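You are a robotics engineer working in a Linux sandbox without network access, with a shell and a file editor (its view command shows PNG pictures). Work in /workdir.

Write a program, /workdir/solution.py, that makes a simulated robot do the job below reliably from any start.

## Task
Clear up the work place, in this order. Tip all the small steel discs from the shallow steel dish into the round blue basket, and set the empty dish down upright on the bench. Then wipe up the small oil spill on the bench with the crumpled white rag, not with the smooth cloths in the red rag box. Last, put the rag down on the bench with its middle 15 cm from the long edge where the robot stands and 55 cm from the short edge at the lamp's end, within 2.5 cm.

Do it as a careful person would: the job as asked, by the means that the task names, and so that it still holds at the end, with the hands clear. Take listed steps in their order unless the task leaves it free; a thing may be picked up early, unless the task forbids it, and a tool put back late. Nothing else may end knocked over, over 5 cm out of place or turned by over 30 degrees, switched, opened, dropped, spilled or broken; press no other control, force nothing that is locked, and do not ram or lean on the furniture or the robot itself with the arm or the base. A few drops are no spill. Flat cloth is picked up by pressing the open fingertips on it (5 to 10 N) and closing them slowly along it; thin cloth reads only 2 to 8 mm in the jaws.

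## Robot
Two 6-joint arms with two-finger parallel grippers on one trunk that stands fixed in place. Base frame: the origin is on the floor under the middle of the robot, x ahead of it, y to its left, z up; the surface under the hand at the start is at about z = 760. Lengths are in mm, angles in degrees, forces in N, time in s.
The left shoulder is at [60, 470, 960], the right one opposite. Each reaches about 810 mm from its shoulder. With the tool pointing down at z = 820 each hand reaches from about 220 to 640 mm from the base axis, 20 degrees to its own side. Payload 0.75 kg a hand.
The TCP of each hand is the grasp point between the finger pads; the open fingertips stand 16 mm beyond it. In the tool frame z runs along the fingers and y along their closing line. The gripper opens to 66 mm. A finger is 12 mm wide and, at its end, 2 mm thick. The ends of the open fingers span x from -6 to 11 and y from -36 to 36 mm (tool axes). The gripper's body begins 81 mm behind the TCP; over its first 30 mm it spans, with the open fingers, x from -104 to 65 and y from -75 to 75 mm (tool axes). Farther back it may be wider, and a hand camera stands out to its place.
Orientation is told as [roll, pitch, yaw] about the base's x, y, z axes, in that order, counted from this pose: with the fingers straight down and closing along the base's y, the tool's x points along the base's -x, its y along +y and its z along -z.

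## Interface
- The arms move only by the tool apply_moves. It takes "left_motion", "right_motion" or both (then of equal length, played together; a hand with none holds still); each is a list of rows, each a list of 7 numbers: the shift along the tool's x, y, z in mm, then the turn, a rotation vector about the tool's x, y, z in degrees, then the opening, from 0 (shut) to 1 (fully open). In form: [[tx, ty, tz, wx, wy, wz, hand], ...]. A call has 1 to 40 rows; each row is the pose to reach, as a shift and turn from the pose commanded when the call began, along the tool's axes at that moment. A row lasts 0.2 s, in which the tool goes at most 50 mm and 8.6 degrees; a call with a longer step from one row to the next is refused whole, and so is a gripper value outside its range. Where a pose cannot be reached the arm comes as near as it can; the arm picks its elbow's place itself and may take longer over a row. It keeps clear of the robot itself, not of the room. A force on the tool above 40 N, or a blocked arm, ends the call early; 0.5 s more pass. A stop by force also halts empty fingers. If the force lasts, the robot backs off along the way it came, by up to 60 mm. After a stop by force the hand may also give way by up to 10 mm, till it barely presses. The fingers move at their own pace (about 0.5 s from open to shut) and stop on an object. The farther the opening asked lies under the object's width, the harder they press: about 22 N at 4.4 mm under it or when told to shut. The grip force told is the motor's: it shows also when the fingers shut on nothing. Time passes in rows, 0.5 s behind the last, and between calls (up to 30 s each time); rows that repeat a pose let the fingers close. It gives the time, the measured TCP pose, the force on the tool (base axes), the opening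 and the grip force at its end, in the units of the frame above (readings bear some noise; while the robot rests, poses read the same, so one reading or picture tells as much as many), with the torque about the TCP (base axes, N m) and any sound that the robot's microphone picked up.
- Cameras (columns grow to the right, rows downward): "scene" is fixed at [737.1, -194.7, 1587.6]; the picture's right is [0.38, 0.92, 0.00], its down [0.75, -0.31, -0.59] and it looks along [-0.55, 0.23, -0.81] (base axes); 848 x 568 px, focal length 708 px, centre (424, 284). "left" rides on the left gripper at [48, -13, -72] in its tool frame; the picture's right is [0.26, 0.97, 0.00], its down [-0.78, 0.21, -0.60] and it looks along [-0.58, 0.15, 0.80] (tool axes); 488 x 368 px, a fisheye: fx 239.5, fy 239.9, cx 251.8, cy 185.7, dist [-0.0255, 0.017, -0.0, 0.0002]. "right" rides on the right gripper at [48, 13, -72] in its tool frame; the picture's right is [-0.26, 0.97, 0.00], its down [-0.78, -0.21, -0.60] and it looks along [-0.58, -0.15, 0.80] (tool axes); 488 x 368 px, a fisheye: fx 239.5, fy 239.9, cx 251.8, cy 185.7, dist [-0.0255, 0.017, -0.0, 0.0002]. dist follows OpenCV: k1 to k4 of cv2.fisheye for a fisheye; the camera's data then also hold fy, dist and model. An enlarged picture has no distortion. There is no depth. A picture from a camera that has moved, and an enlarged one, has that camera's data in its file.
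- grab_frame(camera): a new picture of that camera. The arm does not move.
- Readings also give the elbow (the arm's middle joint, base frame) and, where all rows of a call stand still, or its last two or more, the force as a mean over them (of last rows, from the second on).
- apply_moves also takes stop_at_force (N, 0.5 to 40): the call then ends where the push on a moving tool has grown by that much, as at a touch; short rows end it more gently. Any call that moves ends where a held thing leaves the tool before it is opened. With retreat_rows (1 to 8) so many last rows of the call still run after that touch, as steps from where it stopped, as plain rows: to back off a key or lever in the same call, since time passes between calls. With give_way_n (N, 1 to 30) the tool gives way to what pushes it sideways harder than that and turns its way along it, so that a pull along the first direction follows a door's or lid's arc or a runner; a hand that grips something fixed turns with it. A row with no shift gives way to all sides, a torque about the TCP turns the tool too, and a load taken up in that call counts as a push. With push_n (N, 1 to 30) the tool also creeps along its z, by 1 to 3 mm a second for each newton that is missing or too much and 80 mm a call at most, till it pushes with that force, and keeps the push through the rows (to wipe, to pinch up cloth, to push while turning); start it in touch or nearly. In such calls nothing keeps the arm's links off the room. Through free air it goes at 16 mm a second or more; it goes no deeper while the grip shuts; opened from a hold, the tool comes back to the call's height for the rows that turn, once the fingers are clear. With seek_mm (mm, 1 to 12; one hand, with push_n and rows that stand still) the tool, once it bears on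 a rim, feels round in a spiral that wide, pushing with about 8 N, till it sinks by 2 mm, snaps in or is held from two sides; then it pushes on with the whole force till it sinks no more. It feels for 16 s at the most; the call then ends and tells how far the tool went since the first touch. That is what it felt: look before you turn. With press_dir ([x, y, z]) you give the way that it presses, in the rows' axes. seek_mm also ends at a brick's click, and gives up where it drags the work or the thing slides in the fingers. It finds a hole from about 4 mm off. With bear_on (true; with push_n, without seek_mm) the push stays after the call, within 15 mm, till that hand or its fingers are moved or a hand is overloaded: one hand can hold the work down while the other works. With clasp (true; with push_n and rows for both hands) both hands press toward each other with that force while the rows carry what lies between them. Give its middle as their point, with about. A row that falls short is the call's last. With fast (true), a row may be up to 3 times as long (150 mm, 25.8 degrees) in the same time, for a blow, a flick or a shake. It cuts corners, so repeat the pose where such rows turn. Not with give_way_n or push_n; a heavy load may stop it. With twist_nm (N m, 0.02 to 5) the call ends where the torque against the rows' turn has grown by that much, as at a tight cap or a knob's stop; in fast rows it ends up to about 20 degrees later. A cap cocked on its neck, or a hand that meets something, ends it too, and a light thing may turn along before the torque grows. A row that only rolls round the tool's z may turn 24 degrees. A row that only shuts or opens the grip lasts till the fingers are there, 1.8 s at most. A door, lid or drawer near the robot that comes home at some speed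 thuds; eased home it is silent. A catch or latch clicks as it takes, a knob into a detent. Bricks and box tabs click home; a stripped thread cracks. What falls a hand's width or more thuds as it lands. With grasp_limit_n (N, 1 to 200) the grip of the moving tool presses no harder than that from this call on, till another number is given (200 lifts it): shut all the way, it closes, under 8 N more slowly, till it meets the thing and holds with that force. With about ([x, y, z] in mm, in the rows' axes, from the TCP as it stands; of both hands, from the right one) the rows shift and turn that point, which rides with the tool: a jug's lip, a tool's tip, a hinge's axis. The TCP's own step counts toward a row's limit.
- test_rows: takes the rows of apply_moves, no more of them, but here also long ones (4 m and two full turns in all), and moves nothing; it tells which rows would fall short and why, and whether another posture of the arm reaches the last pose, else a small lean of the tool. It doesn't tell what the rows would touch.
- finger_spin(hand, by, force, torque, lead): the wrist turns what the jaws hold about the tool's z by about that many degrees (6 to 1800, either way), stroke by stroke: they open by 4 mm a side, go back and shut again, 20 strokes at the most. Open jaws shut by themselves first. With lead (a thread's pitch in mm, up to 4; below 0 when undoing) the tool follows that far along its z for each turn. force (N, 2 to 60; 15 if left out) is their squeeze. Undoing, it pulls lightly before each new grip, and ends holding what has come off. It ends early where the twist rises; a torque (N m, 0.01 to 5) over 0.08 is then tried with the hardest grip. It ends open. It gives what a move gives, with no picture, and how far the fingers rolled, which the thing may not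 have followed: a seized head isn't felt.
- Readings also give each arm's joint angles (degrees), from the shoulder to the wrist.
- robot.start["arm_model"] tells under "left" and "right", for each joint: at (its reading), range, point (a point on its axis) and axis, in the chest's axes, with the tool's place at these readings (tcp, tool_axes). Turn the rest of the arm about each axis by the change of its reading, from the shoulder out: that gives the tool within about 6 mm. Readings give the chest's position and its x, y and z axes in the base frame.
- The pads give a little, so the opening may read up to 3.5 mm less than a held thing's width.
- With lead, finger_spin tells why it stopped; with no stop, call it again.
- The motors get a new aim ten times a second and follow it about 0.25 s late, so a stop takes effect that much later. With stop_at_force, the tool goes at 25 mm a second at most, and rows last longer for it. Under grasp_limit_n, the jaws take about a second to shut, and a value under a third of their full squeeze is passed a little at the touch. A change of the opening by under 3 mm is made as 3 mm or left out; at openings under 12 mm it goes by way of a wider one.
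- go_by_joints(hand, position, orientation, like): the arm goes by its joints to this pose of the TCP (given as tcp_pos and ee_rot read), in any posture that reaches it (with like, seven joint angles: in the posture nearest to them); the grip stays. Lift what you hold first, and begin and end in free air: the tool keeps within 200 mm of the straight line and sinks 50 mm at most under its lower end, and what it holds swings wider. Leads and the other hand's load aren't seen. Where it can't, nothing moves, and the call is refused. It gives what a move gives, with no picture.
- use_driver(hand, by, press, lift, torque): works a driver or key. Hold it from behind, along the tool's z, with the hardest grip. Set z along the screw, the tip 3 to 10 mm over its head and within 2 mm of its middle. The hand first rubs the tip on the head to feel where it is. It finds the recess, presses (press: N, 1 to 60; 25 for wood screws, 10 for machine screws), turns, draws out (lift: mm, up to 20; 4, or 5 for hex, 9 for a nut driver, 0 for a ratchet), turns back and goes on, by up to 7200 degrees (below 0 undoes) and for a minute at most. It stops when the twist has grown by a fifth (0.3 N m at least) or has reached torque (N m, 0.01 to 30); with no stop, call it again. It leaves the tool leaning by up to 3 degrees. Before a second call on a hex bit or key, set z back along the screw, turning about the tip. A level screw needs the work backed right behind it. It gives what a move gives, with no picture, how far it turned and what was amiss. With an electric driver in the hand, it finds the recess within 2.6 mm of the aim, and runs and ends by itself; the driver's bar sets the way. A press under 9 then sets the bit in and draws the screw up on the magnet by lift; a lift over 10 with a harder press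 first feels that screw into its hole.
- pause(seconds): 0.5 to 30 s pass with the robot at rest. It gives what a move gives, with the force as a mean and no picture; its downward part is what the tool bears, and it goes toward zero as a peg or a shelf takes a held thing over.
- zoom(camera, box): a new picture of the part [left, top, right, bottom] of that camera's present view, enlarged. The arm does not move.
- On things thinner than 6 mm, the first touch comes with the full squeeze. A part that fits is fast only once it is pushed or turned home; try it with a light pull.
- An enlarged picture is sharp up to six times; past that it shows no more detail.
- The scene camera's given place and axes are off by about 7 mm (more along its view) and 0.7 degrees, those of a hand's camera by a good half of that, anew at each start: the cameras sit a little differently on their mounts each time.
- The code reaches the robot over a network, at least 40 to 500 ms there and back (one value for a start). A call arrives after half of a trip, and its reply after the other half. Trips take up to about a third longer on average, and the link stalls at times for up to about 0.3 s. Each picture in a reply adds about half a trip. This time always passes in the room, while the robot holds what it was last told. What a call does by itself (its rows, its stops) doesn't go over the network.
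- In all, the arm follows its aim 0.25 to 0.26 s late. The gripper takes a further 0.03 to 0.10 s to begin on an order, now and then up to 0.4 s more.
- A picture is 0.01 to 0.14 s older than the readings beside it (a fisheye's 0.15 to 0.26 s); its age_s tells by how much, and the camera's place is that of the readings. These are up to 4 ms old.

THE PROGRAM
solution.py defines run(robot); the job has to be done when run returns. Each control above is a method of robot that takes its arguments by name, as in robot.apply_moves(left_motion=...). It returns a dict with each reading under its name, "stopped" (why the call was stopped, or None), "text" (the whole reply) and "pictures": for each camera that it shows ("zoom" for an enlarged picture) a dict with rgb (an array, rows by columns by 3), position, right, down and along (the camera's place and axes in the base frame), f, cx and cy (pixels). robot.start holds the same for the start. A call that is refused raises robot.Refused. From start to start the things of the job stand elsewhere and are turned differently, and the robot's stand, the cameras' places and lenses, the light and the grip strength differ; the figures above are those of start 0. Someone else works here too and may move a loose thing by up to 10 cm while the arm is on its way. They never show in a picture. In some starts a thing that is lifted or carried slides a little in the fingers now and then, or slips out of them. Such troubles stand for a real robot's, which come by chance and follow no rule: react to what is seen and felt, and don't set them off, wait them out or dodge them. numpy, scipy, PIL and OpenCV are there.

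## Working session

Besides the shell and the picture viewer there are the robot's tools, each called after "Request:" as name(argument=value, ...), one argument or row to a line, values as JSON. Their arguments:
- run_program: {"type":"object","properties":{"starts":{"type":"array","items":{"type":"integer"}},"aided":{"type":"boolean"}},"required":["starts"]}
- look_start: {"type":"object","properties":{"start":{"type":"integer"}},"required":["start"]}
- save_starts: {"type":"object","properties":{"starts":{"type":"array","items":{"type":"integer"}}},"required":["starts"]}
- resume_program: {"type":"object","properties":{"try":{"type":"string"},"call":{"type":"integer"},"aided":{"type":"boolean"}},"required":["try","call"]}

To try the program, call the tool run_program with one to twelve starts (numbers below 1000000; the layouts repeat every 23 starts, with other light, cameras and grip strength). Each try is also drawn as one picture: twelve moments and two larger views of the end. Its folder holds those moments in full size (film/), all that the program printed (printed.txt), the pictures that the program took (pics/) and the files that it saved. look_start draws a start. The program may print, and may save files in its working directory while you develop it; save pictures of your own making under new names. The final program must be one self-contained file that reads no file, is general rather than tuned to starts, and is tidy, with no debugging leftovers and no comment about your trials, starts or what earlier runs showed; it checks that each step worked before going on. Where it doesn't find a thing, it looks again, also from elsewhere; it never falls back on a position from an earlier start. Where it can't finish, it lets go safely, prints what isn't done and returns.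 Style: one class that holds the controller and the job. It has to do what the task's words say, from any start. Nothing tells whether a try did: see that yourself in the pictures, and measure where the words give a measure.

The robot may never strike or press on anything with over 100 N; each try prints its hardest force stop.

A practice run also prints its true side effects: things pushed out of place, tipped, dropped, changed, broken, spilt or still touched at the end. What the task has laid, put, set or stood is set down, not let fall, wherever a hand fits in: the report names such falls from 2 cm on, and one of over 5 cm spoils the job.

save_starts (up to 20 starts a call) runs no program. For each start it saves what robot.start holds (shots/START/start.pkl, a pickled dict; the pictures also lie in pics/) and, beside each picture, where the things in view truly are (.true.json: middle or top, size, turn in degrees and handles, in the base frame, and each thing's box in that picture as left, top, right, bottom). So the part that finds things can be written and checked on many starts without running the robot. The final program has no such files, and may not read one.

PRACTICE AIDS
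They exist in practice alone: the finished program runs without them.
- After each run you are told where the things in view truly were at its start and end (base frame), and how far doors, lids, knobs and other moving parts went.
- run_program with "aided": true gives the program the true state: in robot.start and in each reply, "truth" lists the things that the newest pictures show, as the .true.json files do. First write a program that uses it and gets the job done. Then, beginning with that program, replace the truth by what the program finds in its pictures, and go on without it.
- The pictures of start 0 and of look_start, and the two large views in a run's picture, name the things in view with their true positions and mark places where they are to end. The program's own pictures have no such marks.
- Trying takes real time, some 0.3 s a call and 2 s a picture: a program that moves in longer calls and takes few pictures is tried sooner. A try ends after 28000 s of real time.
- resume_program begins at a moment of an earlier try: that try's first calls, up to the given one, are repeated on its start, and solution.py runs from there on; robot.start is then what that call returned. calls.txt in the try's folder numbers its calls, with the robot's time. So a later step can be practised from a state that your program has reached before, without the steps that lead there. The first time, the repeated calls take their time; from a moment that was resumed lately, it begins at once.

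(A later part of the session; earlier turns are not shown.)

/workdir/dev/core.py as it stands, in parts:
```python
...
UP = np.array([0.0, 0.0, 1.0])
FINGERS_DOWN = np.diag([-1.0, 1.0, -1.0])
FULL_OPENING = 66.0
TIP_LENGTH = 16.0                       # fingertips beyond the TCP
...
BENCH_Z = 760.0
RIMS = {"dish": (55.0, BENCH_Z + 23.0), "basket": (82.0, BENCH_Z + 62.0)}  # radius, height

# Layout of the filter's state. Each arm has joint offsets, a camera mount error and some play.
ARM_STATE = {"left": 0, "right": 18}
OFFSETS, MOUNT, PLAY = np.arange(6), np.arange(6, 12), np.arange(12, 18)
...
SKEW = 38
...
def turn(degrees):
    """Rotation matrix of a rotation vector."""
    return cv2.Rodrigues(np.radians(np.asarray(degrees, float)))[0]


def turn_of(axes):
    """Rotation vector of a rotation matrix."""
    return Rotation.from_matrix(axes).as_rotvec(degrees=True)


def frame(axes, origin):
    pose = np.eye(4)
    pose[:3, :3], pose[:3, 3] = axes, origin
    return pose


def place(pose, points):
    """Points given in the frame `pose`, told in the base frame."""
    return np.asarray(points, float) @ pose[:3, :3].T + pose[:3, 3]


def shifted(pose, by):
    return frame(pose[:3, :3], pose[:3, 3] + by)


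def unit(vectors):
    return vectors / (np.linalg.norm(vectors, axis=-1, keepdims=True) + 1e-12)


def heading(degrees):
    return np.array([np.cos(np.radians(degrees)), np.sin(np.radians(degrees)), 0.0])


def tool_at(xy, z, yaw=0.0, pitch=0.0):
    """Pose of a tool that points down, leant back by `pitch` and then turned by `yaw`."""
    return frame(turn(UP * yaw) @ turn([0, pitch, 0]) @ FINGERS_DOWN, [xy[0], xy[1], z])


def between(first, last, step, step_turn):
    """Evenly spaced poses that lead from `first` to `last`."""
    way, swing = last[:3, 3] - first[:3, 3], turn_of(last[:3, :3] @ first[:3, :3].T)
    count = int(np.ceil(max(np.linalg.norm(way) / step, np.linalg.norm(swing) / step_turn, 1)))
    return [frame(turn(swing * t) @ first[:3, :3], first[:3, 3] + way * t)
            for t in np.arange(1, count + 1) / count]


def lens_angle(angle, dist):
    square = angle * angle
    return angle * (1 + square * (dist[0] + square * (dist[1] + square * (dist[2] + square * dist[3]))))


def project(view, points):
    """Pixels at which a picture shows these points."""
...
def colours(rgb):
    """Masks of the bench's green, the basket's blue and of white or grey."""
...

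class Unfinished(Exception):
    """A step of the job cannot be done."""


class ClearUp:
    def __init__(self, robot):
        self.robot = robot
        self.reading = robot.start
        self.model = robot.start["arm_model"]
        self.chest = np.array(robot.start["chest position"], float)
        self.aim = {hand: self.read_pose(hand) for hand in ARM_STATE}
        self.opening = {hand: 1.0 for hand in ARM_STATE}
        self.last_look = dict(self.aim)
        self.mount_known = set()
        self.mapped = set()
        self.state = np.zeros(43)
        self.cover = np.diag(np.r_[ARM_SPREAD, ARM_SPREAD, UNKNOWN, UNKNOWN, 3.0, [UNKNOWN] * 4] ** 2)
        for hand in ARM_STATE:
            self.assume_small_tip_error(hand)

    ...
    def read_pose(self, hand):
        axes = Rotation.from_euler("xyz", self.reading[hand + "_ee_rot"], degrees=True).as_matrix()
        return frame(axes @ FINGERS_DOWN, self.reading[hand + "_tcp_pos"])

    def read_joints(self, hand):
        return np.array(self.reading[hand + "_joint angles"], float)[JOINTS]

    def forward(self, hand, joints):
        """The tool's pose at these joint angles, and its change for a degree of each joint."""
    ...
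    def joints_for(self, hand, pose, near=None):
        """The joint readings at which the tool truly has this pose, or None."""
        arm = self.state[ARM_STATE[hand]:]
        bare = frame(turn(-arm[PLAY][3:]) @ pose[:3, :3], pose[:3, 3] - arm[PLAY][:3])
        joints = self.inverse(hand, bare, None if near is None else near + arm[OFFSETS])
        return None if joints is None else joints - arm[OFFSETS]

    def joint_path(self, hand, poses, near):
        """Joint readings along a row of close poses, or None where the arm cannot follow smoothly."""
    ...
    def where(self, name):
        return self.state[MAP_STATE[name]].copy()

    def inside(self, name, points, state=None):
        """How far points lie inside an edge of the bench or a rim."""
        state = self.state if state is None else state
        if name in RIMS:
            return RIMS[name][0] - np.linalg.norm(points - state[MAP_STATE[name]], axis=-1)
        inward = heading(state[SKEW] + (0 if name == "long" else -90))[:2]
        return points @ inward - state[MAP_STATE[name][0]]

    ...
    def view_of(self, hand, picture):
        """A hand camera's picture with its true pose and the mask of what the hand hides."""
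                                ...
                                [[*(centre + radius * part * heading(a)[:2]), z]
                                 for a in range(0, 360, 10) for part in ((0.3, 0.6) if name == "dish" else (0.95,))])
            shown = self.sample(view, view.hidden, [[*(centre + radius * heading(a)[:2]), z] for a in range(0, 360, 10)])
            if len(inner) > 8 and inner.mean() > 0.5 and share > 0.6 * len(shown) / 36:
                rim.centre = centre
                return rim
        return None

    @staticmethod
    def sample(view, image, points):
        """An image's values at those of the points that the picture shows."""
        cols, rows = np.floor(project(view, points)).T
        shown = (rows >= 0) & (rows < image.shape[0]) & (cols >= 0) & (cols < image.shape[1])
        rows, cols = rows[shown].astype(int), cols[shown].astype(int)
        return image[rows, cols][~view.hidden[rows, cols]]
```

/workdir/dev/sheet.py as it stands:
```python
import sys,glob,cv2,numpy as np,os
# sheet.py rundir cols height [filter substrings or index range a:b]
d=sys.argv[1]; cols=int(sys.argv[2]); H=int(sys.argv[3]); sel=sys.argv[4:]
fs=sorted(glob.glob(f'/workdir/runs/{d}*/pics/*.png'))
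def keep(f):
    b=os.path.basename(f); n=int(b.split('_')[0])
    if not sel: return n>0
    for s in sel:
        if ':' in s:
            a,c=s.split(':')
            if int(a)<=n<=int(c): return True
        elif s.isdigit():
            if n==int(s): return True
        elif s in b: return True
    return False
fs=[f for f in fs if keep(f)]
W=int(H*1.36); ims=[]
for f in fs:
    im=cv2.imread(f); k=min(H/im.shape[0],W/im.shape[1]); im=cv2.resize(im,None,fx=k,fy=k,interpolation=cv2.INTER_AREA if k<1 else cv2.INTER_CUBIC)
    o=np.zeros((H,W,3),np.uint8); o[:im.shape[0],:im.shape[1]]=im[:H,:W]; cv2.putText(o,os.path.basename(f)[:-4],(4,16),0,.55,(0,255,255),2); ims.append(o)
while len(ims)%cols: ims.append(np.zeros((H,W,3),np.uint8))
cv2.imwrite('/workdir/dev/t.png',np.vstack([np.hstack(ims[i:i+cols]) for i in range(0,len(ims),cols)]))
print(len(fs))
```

```bash
cd /workdir/dev; python3 - <<'E'
s=open('core.py').read()
s=s.replace('''class Unfinished(Exception):
    """A step of the job cannot be done."""


''','')
s=s.replace('''
# Layout of the filter's state.''','''CLUTTER_Z = BENCH_Z + 70.0                # the tallest things near the work
PLATFORM_X, PLATFORM_Z = 200.0, 848.0     # front and top of the robot's own platform
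CELL = 2.0
CELLS = np.dstack(np.mgrid[100:800:CELL, -600:800:CELL])

# Outline of the hand (body, bracket, camera, wrist) and of the dish, each in its own axes.
HAND = np.array([[x, y, z] for xs, ys, zs in (((-35, 35), (-75, 0, 75), (-81,)),
                                              ((-104, -70), (-25, 25), (-81, -111)),
                                              ((50, 78), (-35, 10), (-60, -95)),
                                              ((-40, 40), (-40, 40), (-205,)))
                 for x in xs for y in ys for z in zs], float)
DISH = np.array([[radius * np.cos(angle), radius * np.sin(angle), z]
                 for angle in np.radians(range(0, 360, 30)) for radius, z in ((45, 0), (55, 23))])
DISH_FLARE = 25.0
DISH_OPENING = 44.0

# Layout of the filter's state.''')
s=s.replace('''def lens_angle(''','''def dish_grip():
    """Pose of the tool, in the dish's axes, with its jaws flat on the flared wall."""
    axes = turn([0, DISH_FLARE, 0]) @ turn(UP * -90) @ FINGERS_DOWN
    height = DISH_OPENING / 2 * np.sin(np.radians(DISH_FLARE))
    return frame(axes, [48.5, 0, height] - TIP_LENGTH * axes[:, 2])


def dish_at(xy, side, lift=0.0):
    """Pose of the upright dish whose gripped side faces the heading `side`."""
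    return frame(turn(UP * side), [xy[0], xy[1], BENCH_Z + lift])


def lens_angle(''')
s=s.replace('''        self.mapped = set()
''','''        self.mapped = set()
        self.bare = np.zeros(CELLS.shape[:2], bool)
''')
s+='''
    @staticmethod
    def from_above(view, image, z):
        """An image laid onto the map's cells at the level z, and the mask of the cells that it shows."""
        points = np.dstack([CELLS, np.full(CELLS.shape[:2], z)])
        pixels = (project(view, points) - 0.5).astype(np.float32)
        shown = cv2.remap((~view.hidden).astype(np.uint8), pixels, None, cv2.INTER_NEAREST) > 0
        steep = unit(points - view.pose[:3, 3])[..., 2] < -0.4
        return cv2.remap(image.astype(np.float32), pixels, None, cv2.INTER_LINEAR), shown & steep

    def take_in(self, hand, picture, names):
        view = self.view_of(hand, picture)
        self.register(view, names)
        bench, shown = self.from_above(view, view.colours.bench, BENCH_Z)
        self.bare |= shown & (bench > 0.5)
        return view

    def look(self, hand, names=("basket", "dish", "long", "short")):
        self.call("pause", seconds=0.5)
        return self.take_in(hand, self.robot.grab_frame(camera=hand)["pictures"][hand], names)

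    def room(self, without=None):
        """For each cell, the distance to the nearest thing; a dish at `without` does not count."""
        free = cv2.morphologyEx(self.bare.astype(np.uint8), cv2.MORPH_CLOSE, np.ones((5, 5), np.uint8)) > 0
        if without is not None:
            free |= np.linalg.norm(CELLS - without, axis=2) < RIMS["dish"][0] + 10
        free &= (self.inside("basket", CELLS) < -2) & (CELLS[..., 0] > PLATFORM_X)
        return cv2.distanceTransform(free.astype(np.uint8), cv2.DIST_L2, 5) * CELL

    @staticmethod
    def clearance(room, points):
        """How far points stay from the things on the bench and from the robot's platform."""
        cells = ((points[:, :2] - CELLS[0, 0]) / CELL).astype(int).clip(0, np.array(room.shape) - 1)
        above = points[:, 2] - np.where(points[:, 0] < PLATFORM_X + 10, PLATFORM_Z, CLUTTER_Z)
        return np.maximum(room[tuple(cells.T)], above).min()

    # Moving

    def call(self, control, **arguments):
        self.reading = getattr(self.robot, control)(**arguments)
        return not self.reading["stopped"]

    def travel(self, hand, pose):
        """Go by the joints, with an empty hand, to a pose in free air."""
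        joints = self.joints_for(hand, pose)
        if joints is None:
            return False
        self.aim[hand] = aim = self.forward(hand, joints)[0]
        angles = Rotation.from_matrix(aim[:3, :3] @ FINGERS_DOWN).as_euler("xyz", degrees=True)
        if not self.call("go_by_joints", hand=hand, position=aim[:3, 3].tolist(), orientation=angles.tolist(),
                         like=np.insert(joints, 2, 0).tolist()):
            self.aim[hand] = self.read_pose(hand)
            raise RuntimeError(f"the {hand} arm was stopped on its way")
        return True

    def play(self, hand, aims, openings=None, **options):
        """Send commanded poses as rows; tells whether they ran to their end."""
        openings = [self.opening[hand]] * len(aims) if openings is None else openings
        for first in range(0, len(aims), 40):
            rows, back = [], np.linalg.inv(self.aim[hand])
            for aim, opening in zip(aims[first:first + 40], openings[first:]):
                step = back @ aim
                rows.append([*step[:3, 3].tolist(), *turn_of(step[:3, :3]).tolist(), float(opening)])
            done = self.call("apply_moves", **{hand + "_motion": rows}, **options)
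            self.aim[hand], self.opening[hand] = aim, opening
            if not done:
                self.aim[hand] = self.read_pose(hand)
                return False
            if "push_n" in options:
                self.aim[hand] = shifted(aim, UP * (self.read_pose(hand)[2, 3] - aim[2, 3]))
        return True

    def aims_along(self, hand, poses, step, step_turn=6.0):
        """The commands that lead the tool on straight lines through these poses."""
        aims, joints, last = [self.aim[hand]], self.read_joints(hand), self.tool(hand)
        for pose in poses:
            path = self.joint_path(hand, between(last, pose, 40, 8), joints)
            if path is None:
                raise RuntimeError(f"the {hand} arm cannot reach that far")
            joints, last = path[-1], pose
            aims += between(aims[-1], self.forward(hand, joints)[0], step, step_turn)
        return aims[1:]

    def move(self, hand, poses, step=30.0, step_turn=6.0, opening=None):
        aims = self.aims_along(hand, poses, step, step_turn)
        if not self.play(hand, aims, None if opening is None else [opening] * len(aims)):
            raise RuntimeError(f"the {hand} arm was stopped: {self.reading['stopped']}")

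    def nudge(self, hand, by, step=10.0):
        """Shift the command, whatever the soft joints have made of it so far."""
        return self.play(hand, between(self.aim[hand], shifted(self.aim[hand], by), step, 6))

    def settle(self, hand, position, within, weights=(1, 1, 1)):
        """Make up for the joints' give until the tool is at a position."""
        for _ in range(3):
            miss = (position - self.tool(hand)[:3, 3]) * weights
            if np.linalg.norm(miss) < within:
                break
            self.nudge(hand, miss)

    def press(self, hand, force, aims, openings=None):
        """Play rows while the tool bears down on the bench."""
        return self.play(hand, aims, openings, push_n=force, press_dir=(-self.aim[hand][2, :3]).tolist())

    def set_jaws(self, hand, opening, rows=4):
        openings = [*np.linspace(self.opening[hand], opening, rows + 1)[1:], opening, opening]
        self.play(hand, [self.aim[hand]] * len(openings), openings)

    def park(self, hand):
        self.travel(hand, tool_at((300, 330 if hand == "left" else -330), BENCH_Z + 290))

    # The job

    def survey(self):
        """Map the bench, and learn the left arm's errors on the way."""
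        for hand in ARM_STATE:
            self.take_in(hand, self.robot.start["pictures"][hand], ("basket", "dish", "long"))
        self.park("right")
        edge = self.where("long")[0] if "long" in self.mapped else PLATFORM_X
        for x, y, height, yaw, pitch in ((150, 400, 270, 70, 0), (130, 380, 200, 10, 15), (140, 170, 190, -55, 10),
                                         (120, 170, 220, 0, 15)):
            self.travel("left", tool_at((edge + x, y), BENCH_Z + height, yaw, pitch))
            self.look("left")

    def grip_side(self, xy, room, liked):
        """The side of a dish at xy where the hand has most room: (score, heading)."""
        best = (-np.inf, None)
        for side in range(0, 181, 15):
            pose = dish_at(xy, side) @ dish_grip()
            score = min(self.clearance(room, place(pose, HAND)), 25) - abs(side - liked) / 30
            if score > best[0] and all(self.joints_for("left", shifted(pose, UP * up)) is not None for up in (0, 110)):
                best = (score, side)
        return best

    def grasp_dish(self):
        """Take the dish by its wall; returns the dish's pose."""
        grip, side = dish_grip(), None
        for _ in range(4):
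            centre = self.where("dish")
            if side is None:
                side = self.grip_side(centre, self.room(centre), 105)[1]
                hover = dish_at(centre, side) @ grip @ frame(np.eye(3), [0, 0, -45])
                self.travel("left", shifted(hover, UP * 80))
            hover = dish_at(centre, side) @ grip @ frame(np.eye(3), [0, 0, -45])
            self.move("left", [hover], step=15, opening=DISH_OPENING / FULL_OPENING)
            view = self.look("left", ("basket", "dish", "long"))
            if "dish" in view.seen and np.linalg.norm(self.where("dish") - centre) < 12:
                break
        pose = dish_at(self.where("dish"), side) @ grip
        miss = (pose @ frame(np.eye(3), [0, 0, -45]))[:3, 3] - self.tool("left")[:3, 3]
        self.nudge("left", miss + 45 * pose[:3, 2] + 6 * UP, step=8)
        self.settle("left", pose[:3, 3], 4, (1, 1, 0))
        self.look("left", ("dish",))
        self.press("left", 2, [self.aim["left"]] * 6)
        self.look("left", ("dish",))
        self.set_jaws("left", 0)
        self.look("left", ("dish",))
        return self.tool("left") @ np.linalg.inv(grip)

    def pour_poses(self, side, toward, tilts):
        """Tool poses that tilt the dish over its lip at `side`, as low over the basket as is safe."""
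        poses, lip = [], RIMS["dish"][0] * heading(side) + UP * (RIMS["dish"][1] - BENCH_Z)
        for tilt in tilts:
            axes = turn(np.cross(UP, heading(toward)) * tilt) @ turn(UP * (toward - side))
            dish = frame(axes, np.r_[self.where("basket"), 0] - axes @ lip)
            tool = dish @ dish_grip()
            poses.append(shifted(tool, UP * max(CLUTTER_Z + 15 - place(tool, HAND)[:, 2].min(),
                                                RIMS["basket"][1] + 22 - place(dish, DISH)[:, 2].min())))
        return poses

    def plan_pour(self):
        for first in (0, 15, 30, 45):
            for side in (-125, -110, -90):
                for toward in (50, 60, 40, 70, 80):
                    poses = self.pour_poses(side, toward, range(first, 116, 5))
                    if self.joint_path("left", poses, None) and self.joints_for("left", shifted(poses[0], UP * 30)) is not None:
                        return poses
        raise RuntimeError("the basket is out of reach")

    def empty_dish(self):
        grip = dish_grip()
        dish = self.grasp_dish()
        self.move("left", [shifted(dish, UP * 115) @ grip], step=10)
        self.look("left", ("basket", "long"))
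        poses = self.plan_pour()
        self.move("left", [shifted(poses[0], UP * 30)], step=15, step_turn=5)
        self.look("left", ("basket",))
        for part in (poses[:10], poses[10:15], poses[15:18], poses[18:21], poses[21:]):
            self.move("left", part, step=12, step_turn=3)
            self.look("left", ())
        self.move("left", [shifted(pose, UP * 35) for pose in poses[::-1]], step=30, step_turn=7)
        self.look("left", ("basket",))
        spot = self.goal() + [80, 165]
        side = self.grip_side(spot, self.room(), 150)[1]
        self.move("left", [dish_at(spot, side, 115) @ grip], step=25)
        self.move("left", [dish_at(spot, side, 6) @ grip], step=12)
        self.look("left", ())
        self.press("left", 2, [self.aim["left"]] * 6)
        self.set_jaws("left", DISH_OPENING / FULL_OPENING)
        self.look("left", ())
        self.nudge("left", -60 * self.aim["left"][:3, 2] + 10 * UP)
        self.nudge("left", 90 * UP, 25)
        self.set_jaws("left", 1)
        self.travel("left", tool_at(spot - [0, 20], BENCH_Z + 170, 0, 15))
        self.look("left")
        self.travel("left", tool_at(self.where("basket") - [70, -40], BENCH_Z + 200, -20, 0))
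        self.look("left")

    def goal(self):
        inward = np.array([heading(self.state[SKEW] + angle)[:2] for angle in (0, -90)])
        return np.linalg.solve(inward, np.r_[self.where("long"), self.where("short")] + [150, 550])

    def run(self):
        self.survey()
        self.empty_dish()


def run(robot):
    ClearUp(robot).run()
'''
open('core.py','w').write(s)
E
cat > wrap.py <<'E'


# ---- development logging ----
import pickle, traceback, time
np.set_printoptions(precision=1, suppress=True, linewidth=200)
class Logged:
    def __init__(s, robot):
        s.r = robot; s.start = robot.start; s.Refused = robot.Refused; s.log = [dict(robot.start, call='start', args={})]; s.job = None; s.n = 0
    def __getattr__(s, name):
        def f(**a):
            import sys
            fr = sys._getframe(1); who = []
            while fr and len(who) < 2:
                if fr.f_code.co_name not in ('call', 'play', 'f', 'move', '<listcomp>'): who.append(fr.f_code.co_name)
                fr = fr.f_back
            r = getattr(s.r, name)(**a); s.n += 1
            s.log.append(dict(r, call=name, args=a, state=s.job.state.copy()))
            if 'time_s' in r and name != 'pause':
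                h = a.get('hand') or ('left' if 'left_motion' in a else 'right'); j = s.job; old = j.reading; j.reading = r
                t = j.tool(h); j.reading = old
                extra = [l for l in r['text'].split('\n') if l and not l.startswith(('left_', 'right_', 'chest', 'time_s', 'left joints', 'right joints'))]
                print(f"#{s.n} {r['time_s']:5.1f} {'<'.join(who):24s} {h[0]} true", t[:3, 3], 'read', r[h + '_tcp_pos'], 'F', np.round(r[h + '_contact_force']), 'w', r[h + '_width'], r[h + '_gripper_force'], r['stopped'] or '', ' | '.join(extra)[:200])
            return r
        return f
def run(robot):
    L = Logged(robot); job = L.job = ClearUp(L)
    reg = job.register
    def register(view, names):
        reg(view, names)
        print(f"   pic#{L.n} {view.hand} saw", sorted(view.seen), 'basket', job.where('basket'), 'dish', job.where('dish'), 'goal', job.goal(), 'skew', job.state[SKEW].round(1))
    job.register = register
    try: job.run()
    except Exception: print(traceback.format_exc())
    finally: pickle.dump(L.log, open('log.pkl', 'wb'))
E
cat > mk.sh <<'E'
#!/bin/sh
cd /workdir; cat dev/core.py dev/wrap.py > solution.py; python3 -m py_compile solution.py && rm -rf __pycache__
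E
chmod +x mk.sh; ./mk.sh; python3 -c "
from core import *
print(dish_grip().round(2))"
```

```text
[[-0.    0.91 -0.42 55.26]
 [ 1.    0.    0.    0.  ]
 [ 0.   -0.42 -0.91 23.8 ]
 [ 0.    0.    0.    1.  ]]
```

Request:
run_program(
  starts=[0,12],
  aided=true,
)

```text
start 0: the program ran to its end; ended at 69 s after 52 calls; force stops 0; side effects: sample dish is still touched; picture: runs/007_start0/film.png
truly, at the start (base frame, mm): steel sample dish middle [278.0, 94.0, 772.0], turned 168.0 degrees; blue basket middle [445.0, 40.0, 793.0], turned -90.0 degrees; sample disc middle [266.0, 96.0, 765.0], turned -95.0 degrees; sample disc middle [282.0, 82.0, 765.0], turned -95.0 degrees; sample disc middle [286.0, 103.0, 765.0], turned -130.0 degrees; sample disc middle [246.0, 101.0, 765.0], turned -157.0 degrees; sample disc middle [253.0, 73.0, 765.0], turned 175.0 degrees; sample disc middle [279.0, 61.0, 765.0], turned -146.0 degrees; sample disc middle [304.0, 74.0, 765.0], turned -143.0 degrees; sample disc middle [310.0, 102.0, 765.0], turned 174.0 degrees; sample disc middle [292.0, 124.0, 765.0], turned 174.0 degrees; sample disc middle [263.0, 123.0, 765.0], turned -72.0 degrees; white rag middle [313.0, -197.0, 768.0], its own corners [[227.0, -219.0, 760.0], [348.0, -282.0, 760.0], [387.0, -169.0, 764.0], [282.0, -105.0, 760.0]], 76% lying open; dimmer dial middle [557.0, 136.0, 797.0], turned to 0.0 degrees (shut 0.0, open 270.0); lamp dimmer middle [582.0, 244.0, 794.0], turned -5.0 degrees; passed disc middle [450.0, -310.0, 770.0], turned -61.0 degrees
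truly, at the end (base frame, mm): steel sample dish middle [425.0, 432.0, 885.0], turned -99.0 degrees; blue basket middle [445.0, 40.0, 793.0], turned -90.0 degrees; sample disc middle [468.0, 49.0, 765.0], turned -5.0 degrees; sample disc middle [437.0, 21.0, 765.0], turned -101.0 degrees; sample disc middle [438.0, 69.0, 765.0], turned -1.0 degrees; sample disc middle [463.0, 57.0, 768.0], turned 100.0 degrees; sample disc middle [480.0, 35.0, 767.0], turned -55.0 degrees; sample disc middle [456.0, 62.0, 767.0], turned -134.0 degrees; sample disc middle [441.0, 52.0, 766.0], turned -58.0 degrees; sample disc middle [450.0, 73.0, 767.0], turned 124.0 degrees; sample disc middle [419.0, 60.0, 765.0], turned 149.0 degrees; sample disc middle [465.0, 41.0, 766.0], turned 6.0 degrees; white rag middle [313.0, -197.0, 768.0], its own corners [[227.0, -219.0, 760.0], [348.0, -282.0, 760.0], [387.0, -169.0, 764.0], [282.0, -105.0, 760.0]], 76% lying open; lamp lead middle [572.0, 511.0, 764.0]; steel disc middle [316.0, -377.0, 764.0], turned -14.0 degrees; steel disc middle [320.0, -369.0, 761.0], turned -67.0 degrees
truly, parts that move: dimmer dial turns from 0 (shut) to 270 (open) degrees: 0 at the start, 0 to 0 on the way, 0 at the end
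3.7  40.8] dish [268.   94.7] goal [341.6 269.1] skew -0.1
#28  31.3 empty_dish<run           l true [291.8 146.  883.4] read [301.0, 139.4, 882.6] F [-1. -0. -9.] w 2.9 22.1  
   pic#30 left saw ['long'] basket [433.6  40.9] dish [268.   94.7] goal [341.5 268.7] skew -0.0
#31  37.8 empty_dish<run           l true [340.7   8.1 890.8] read [341.9, -3.1, 891.6] F [-7. 18. -2.] w 3.1 21.7  
   pic#33 left saw [] basket [433.6  40.9] dish [268.   94.7] goal [341.5 268.7] skew -0.0
#34  43.8 empty_dish<run           l true [357.9  25.8 892. ] read [368.1, 21.2, 896.7] F [ 11. -14.  -6.] w 2.9 21.7  
   pic#36 left saw [] basket [433.6  40.9] dish [268.   94.7] goal [341.5 268.7] skew -0.0
#37  47.7 empty_dish<run           l true [379.8  48.8 922.8] read [391.3, 47.5, 923.2] F [ 1. -1.  4.] w 2.9 21.9  
   pic#39 left saw [] basket [433.6  40.9] dish [268.   94.7] goal [341.5 268.7] skew -0.0
#40  50.9 empty_dish<run           l true [391.4  66.5 924.3] read [402.3, 65.3, 922.2] F [-9.  3.  3.] w 3.1 22.2  
   pic#42 left saw [] basket [433.6  40.9] dish [268.   94.7] goal [341.5 268.7] skew -0.0
#43  53.9 empty_dish<run           l true [404.6  83.3 930.5] read [414.6, 81.3, 927.0] F [-14.   6.   5.] w 3.1 22.1  heard: thud, thud
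   pic#45 left saw [] basket [433.6  40.9] dish [268.   94.7] goal [341.5 268.7] skew -0.0
#46  56.9 empty_dish<run           l true [418.9  99.  950. ] read [428.0, 95.8, 946.0] F [-14.   4.   5.] w 2.9 22.1  
   pic#48 left saw [] basket [433.6  40.9] dish [268.   94.7] goal [341.5 268.7] skew -0.0
#49  63.7 empty_dish<run           l true [340.7   6.9 896.2] read [341.6, -3.8, 899.2] F [-7. 18. -2.] w 3.1 22.0  
   pic#51 left saw [] basket [433.6  40.9] dish [268.   94.7] goal [341.5 268.7] skew -0.0
#52  69.4 empty_dish<run           l true [368.2 460.2 894.9] read [377.8, 464.8, 899.2] F [-8. -2. -3.] w 3.1 22.1  
Traceback (most recent call last):
  File "solution.py", line 732, in run
    try: job.run()
         ~~~~~~~^^
  File "solution.py", line 696, in run
    self.empty_dish()
    ~~~~~~~~~~~~~~~^^
  File "solution.py", line 677, in empty_dish
    self.move("left", [dish_at(spot, side, 6) @ grip], step=12)
    ~~~~~~~~~^^^^^^^^^^^^^^^^^^^^^^^^^^^^^^^^^^^^^^^^^^^^^^^^^^
  File "solution.py", line 566, in move
    aims = self.aims_along(hand, poses, step, step_turn)
  File "solution.py", line 560, in aims_along
    raise RuntimeError(f"the {hand} arm cannot reach that far")
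RuntimeError: the left arm cannot reach that far

start 12: the program ran to its end; ended at 90 s after 68 calls; force stops 0; side effects: none; picture: runs/007_start12/film.png
truly, at the start (base frame, mm): steel sample dish middle [388.0, 129.0, 772.0], turned 178.0 degrees; blue basket middle [545.0, 40.0, 793.0], turned -90.0 degrees; sample disc middle [376.0, 129.0, 765.0], turned -85.0 degrees; sample disc middle [394.0, 118.0, 765.0], turned -85.0 degrees; sample disc middle [394.0, 139.0, 765.0], turned -120.0 degrees; sample disc middle [355.0, 130.0, 765.0], turned -147.0 degrees; sample disc middle [367.0, 104.0, 765.0], turned -175.0 degrees; sample disc middle [394.0, 97.0, 765.0], turned -136.0 degrees; sample disc middle [417.0, 114.0, 765.0], turned -133.0 degrees; sample disc middle [418.0, 142.0, 765.0], turned -176.0 degrees; sample disc middle [396.0, 161.0, 765.0], turned -176.0 degrees; sample disc middle [368.0, 155.0, 765.0], turned -62.0 degrees; green bench top top [735.0, -650.0, 760.0], turned -90.0 degrees; white rag middle [413.0, -197.0, 768.0], its own corners [[327.0, -219.0, 760.0], [449.0, -282.0, 760.0], [487.0, -168.0, 764.0], [382.0, -105.0, 760.0]], 76% lying open; dimmer dial middle [657.0, 136.0, 797.0], turned to 0.0 degrees (shut 0.0, open 270.0)
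truly, at the end (base frame, mm): steel sample dish middle [527.0, 430.0, 772.0], turned -111.0 degrees; blue basket middle [545.0, 40.0, 793.0], turned -90.0 degrees; sample disc middle [548.0, 38.0, 767.0], turned 9.0 degrees; sample disc middle [558.0, 75.0, 767.0], turned -136.0 degrees; sample disc middle [563.0, 37.0, 768.0], turned 106.0 degrees; sample disc middle [576.0, 28.0, 765.0], turned 55.0 degrees; sample disc middle [578.0, 50.0, 765.0], turned 136.0 degrees; sample disc middle [572.0, 27.0, 766.0], turned -120.0 degrees; sample disc middle [535.0, 66.0, 765.0], turned -66.0 degrees; sample disc middle [531.0, 23.0, 765.0], turned -133.0 degrees; sample disc middle [533.0, 43.0, 766.0], turned -103.0 degrees; sample disc middle [559.0, 43.0, 765.0], turned -167.0 degrees; green bench top top [735.0, -650.0, 760.0], turned -90.0 degrees; white rag middle [413.0, -197.0, 768.0], its own corners [[327.0, -219.0, 760.0], [449.0, -282.0, 760.0], [487.0, -168.0, 764.0], [382.0, -105.0, 760.0]], 76% lying open; dimmer dial middle [657.0, 136.0, 797.0], turned to 0.0 degrees (shut 0.0, open 270.0); lamp dimmer middle [682.0, 244.0, 794.0], turned -4.0 degrees
truly, parts that move: dimmer dial turns from 0 (shut) to 270 (open) degrees: 0 at the start, 0 to 0 on the way, 0 at the end
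h<run           l true [475.9  45.6 918.5] read [483.5, 44.7, 915.4] F [-12.   6.   2.] w 3.2 33.1  
   pic#39 left saw [] basket [532.2  38.4] dish [378.2 127. ] goal [441.8 263.4] skew -0.1
#40  50.5 empty_dish<run           l true [489.3  62.9 920.8] read [495.6, 61.5, 915.7] F [-20.   8.   2.] w 3.2 32.8  
   pic#42 left saw [] basket [532.2  38.4] dish [378.2 127. ] goal [441.8 263.4] skew -0.1
#43  53.6 empty_dish<run           l true [504.4  80.1 928.1] read [509.5, 77.5, 921.9] F [-21.   8.   4.] w 3.2 32.8  
   pic#45 left saw [] basket [532.2  38.4] dish [378.2 127. ] goal [441.8 263.4] skew -0.1
#46  56.6 empty_dish<run           l true [519.4  94.6 948.7] read [523.6, 90.4, 942.4] F [-18.   5.   4.] w 3.2 32.8  heard: thud, thud, thud
   pic#48 left saw [] basket [532.2  38.4] dish [378.2 127. ] goal [441.8 263.4] skew -0.1
#49  63.5 empty_dish<run           l true [439.3   6.  895.3] read [445.0, -1.6, 900.0] F [-9. 16. -1.] w 3.2 32.8  
   pic#51 left saw [] basket [532.2  38.4] dish [378.2 127. ] goal [441.8 263.4] skew -0.1
#52  69.3 empty_dish<run           l true [466.9 456.1 888.4] read [475.1, 460.5, 891.1] F [-5. -2. -6.] w 3.2 33.5  
#53  71.9 empty_dish<run           l true [472.8 458.8 792.1] read [479.7, 464.4, 793.7] F [2. 2. 5.] w 3.2 33.1  
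   pic#55 left saw [] basket [532.2  38.4] dish [378.2 127. ] goal [441.8 263.4] skew -0.1
#56  74.9 press<empty_dish         l true [472.3 457.5 784.1] read [478.9, 463.3, 785.5] F [0. 1. 5.] w 3.2 32.7  
#57  77.5 set_jaws<empty_dish      l true [473.1 457.3 783.9] read [479.6, 463.2, 785.3] F [3. 2. 4.] w 44.0 0.0  
   pic#59 left saw [] basket [532.2  38.4] dish [378.2 127. ] goal [441.8 263.4] skew -0.1
#60  80.8 nudge<empty_dish         l true [447.5 467.7 836.8] read [455.1, 473.0, 838.8] F [12. -0. -7.] w 44.0 0.0  
#61  82.2 nudge<empty_dish         l true [445.  469.3 922.3] read [453.1, 474.0, 925.0] F [-0.  0. -9.] w 44.0 0.0  
#62  84.2 set_jaws<empty_dish      l true [445.6 470.1 924.2] read [453.7, 474.8, 926.9] F [ 2.  1. -8.] w 66.0 0.2  
#63  86.0 travel<empty_dish        l true [519.5 409.4 924.2] read [528.9, 411.2, 923.2] F [-20.   2.  -4.] w 66.0 0.1  
   pic#65 left saw ['dish'] basket [532.1  38.6] dish [517.9 427.4] goal [441.5 263.7] skew -0.0
#66  88.9 travel<empty_dish        l true [460.9  81.8 951.7] read [469.3, 77.3, 951.2] F [-20.  20.  -5.] w 66.0 0.2  
   pic#68 left saw ['basket', 'dish'] basket [532.5  37.9] dish [516.7 427. ] goal [442.1 262.3] skew -0.1
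```

```bash
cd /workdir; head -45 runs/007_start0/printed.txt; python3 dev/sheet.py 007_start12 5 280
```

```text
   pic#0 left saw ['basket', 'dish', 'long'] basket [443.7  29.4] dish [276.   77.1] goal [ 364.2 -541.8] skew 1.3
   pic#0 right saw ['basket', 'dish', 'long'] basket [436.4  30.5] dish [269.8  83.4] goal [ 343.  -550.3] skew -0.0
#1   2.1 travel<park              r true [ 302.  -327.9 1043.2] read [301.7, -324.5, 1041.5] F [12.  8.  6.] w 66.0 0.1  
#2   3.6 travel<survey            l true [ 344.8  398.5 1022.8] read [349.7, 398.9, 1022.2] F [12. -4.  3.] w 66.0 0.1  
   pic#4 left saw ['long', 'short'] basket [435.8  32.8] dish [269.4  86.7] goal [343.8 263.6] skew -0.2
#5   6.5 travel<survey            l true [323.9 381.1 960.4] read [328.4, 380.8, 957.2] F [2. 1. 6.] w 66.0 0.1  
   pic#7 left saw ['long'] basket [436.4  34.5] dish [270.1  88.5] goal [344.6 266.5] skew -0.2
#8   9.2 travel<survey            l true [331.9 173.1 945.4] read [337.6, 168.4, 944.9] F [-10.  11.  -3.] w 66.0 0.0  
   pic#10 left saw ['basket', 'dish', 'long'] basket [434.6  40.2] dish [268.4  93.4] goal [340.9 276. ] skew 0.2
#11  11.9 travel<survey            l true [314.6 169.1 965.2] read [319.4, 163.0, 962.5] F [ 11. -12.   0.] w 66.0 0.1  
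   pic#13 left saw ['dish', 'long'] basket [434.3  40.4] dish [268.2  93.7] goal [340.8 274.7] skew 0.2
#14  14.7 travel<grasp_dish        l true [303.1 159.6 891.1] read [311.9, 158.5, 890.9] F [ 12. -11.  -3.] w 66.0 0.0  
#15  16.4 grasp_dish<empty_dish    l true [305.  158.5 824.1] read [315.0, 159.9, 824.1] F [ 2. -1.  6.] w 44.0 0.1  
   pic#17 left saw ['dish', 'long'] basket [433.4  40.6] dish [267.6  93.9] goal [340.6 268.1] skew 0.1
#18  19.5 nudge<grasp_dish         l true [291.3 145.8 786.9] read [302.9, 143.2, 786.0] F [-7.  9.  5.] w 44.0 0.1  
#19  20.3 nudge<settle             l true [296.4 141.1 787.8] read [308.0, 138.4, 787.0] F [-9.  9.  3.] w 44.0 0.1  
   pic#21 left saw ['dish'] basket [433.5  40.9] dish [267.7  94.6] goal [341.1 268.7] skew -0.0
#22  23.3 press<grasp_dish         l true [296.9 141.7 786.5] read [308.0, 137.9, 785.0] F [-7.  9.  9.] w 44.0 0.1  
   pic#24 left saw ['dish'] basket [433.7  40.8] dish [268.   94.7] goal [341.6 269.1] skew -0.1
#25  27.0 set_jaws<grasp_dish      l true [297.  140.6 785.3] read [307.9, 136.6, 783.6] F [-7.  6.  5.] w 2.9 21.9  
   pic#27 left saw [] basket [433.7  40.8] dish [268.   94.7] goal [341.6 269.1] skew -0.1
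#28  31.3 empty_dish<run           l true [291.8 146.  883.4] read [301.0, 139.4, 882.6] F [-1. -0. -9.] w 2.9 22.1  
   pic#30 left saw ['long'] basket [433.6  40.9] dish [268.   94.7] goal [341.5 268.7] skew -0.0
#31  37.8 empty_dish<run           l true [340.7   8.1 890.8] read [341.9, -3.1, 891.6] F [-7. 18. -2.] w 3.1 21.7  
   pic#33 left saw [] basket [433.6  40.9] dish [268.   94.7] goal [341.5 268.7] skew -0.0
#34  43.8 empty_dish<run           l true [357.9  25.8 892. ] read [368.1, 21.2, 896.7] F [ 11. -14.  -6.] w 2.9 21.7  
   pic#36 left saw [] basket [433.6  40.9] dish [268.   94.7] goal [341.5 268.7] skew -0.0
#37  47.7 empty_dish<run           l true [379.8  48.8 922.8] read [391.3, 47.5, 923.2] F [ 1. -1.  4.] w 2.9 21.9  
   pic#39 left saw [] basket [433.6  40.9] dish [268.   94.7] goal [341.5 268.7] skew -0.0
#40  50.9 empty_dish<run           l true [391.4  66.5 924.3] read [402.3, 65.3, 922.2] F [-9.  3.  3.] w 3.1 22.2  
   pic#42 left saw [] basket [433.6  40.9] dish [268.   94.7] goal [341.5 268.7] skew -0.0
#43  53.9 empty_dish<run           l true [404.6  83.3 930.5] read [414.6, 81.3, 927.0] F [-14.   6.   5.] w 3.1 22.1  heard: thud, thud
   pic#45 left saw [] basket [433.6  40.9] dish [268.   94.7] goal [341.5 268.7] skew -0.0
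#46  56.9 empty_dish<run           l true [418.9  99.  950. ] read [428.0, 95.8, 946.0] F [-14.   4.   5.] w 2.9 22.1  
   pic#48 left saw [] basket [433.6  40.9] dish [268.   94.7] goal [341.5 268.7] skew -0.0
#49  63.7 empty_dish<run           l true [340.7   6.9 896.2] read [341.6, -3.8, 899.2] F [-7. 18. -2.] w 3.1 22.0  
   pic#51 left saw [] basket [433.6  40.9] dish [268.   94.7] goal [341.5 268.7] skew -0.0
#52  69.4 empty_dish<run           l true [368.2 460.2 894.9] read [377.8, 464.8, 899.2] F [-8. -2. -3.] w 3.1 22.1  
Traceback (most recent call last):
  File "solution.py", line 732, in run
    try: job.run()
         ~~~~~~~^^
  File "solution.py", line 696, in run
    self.empty_dish()
    ~~~~~~~~~~~~~~~^^
20
```

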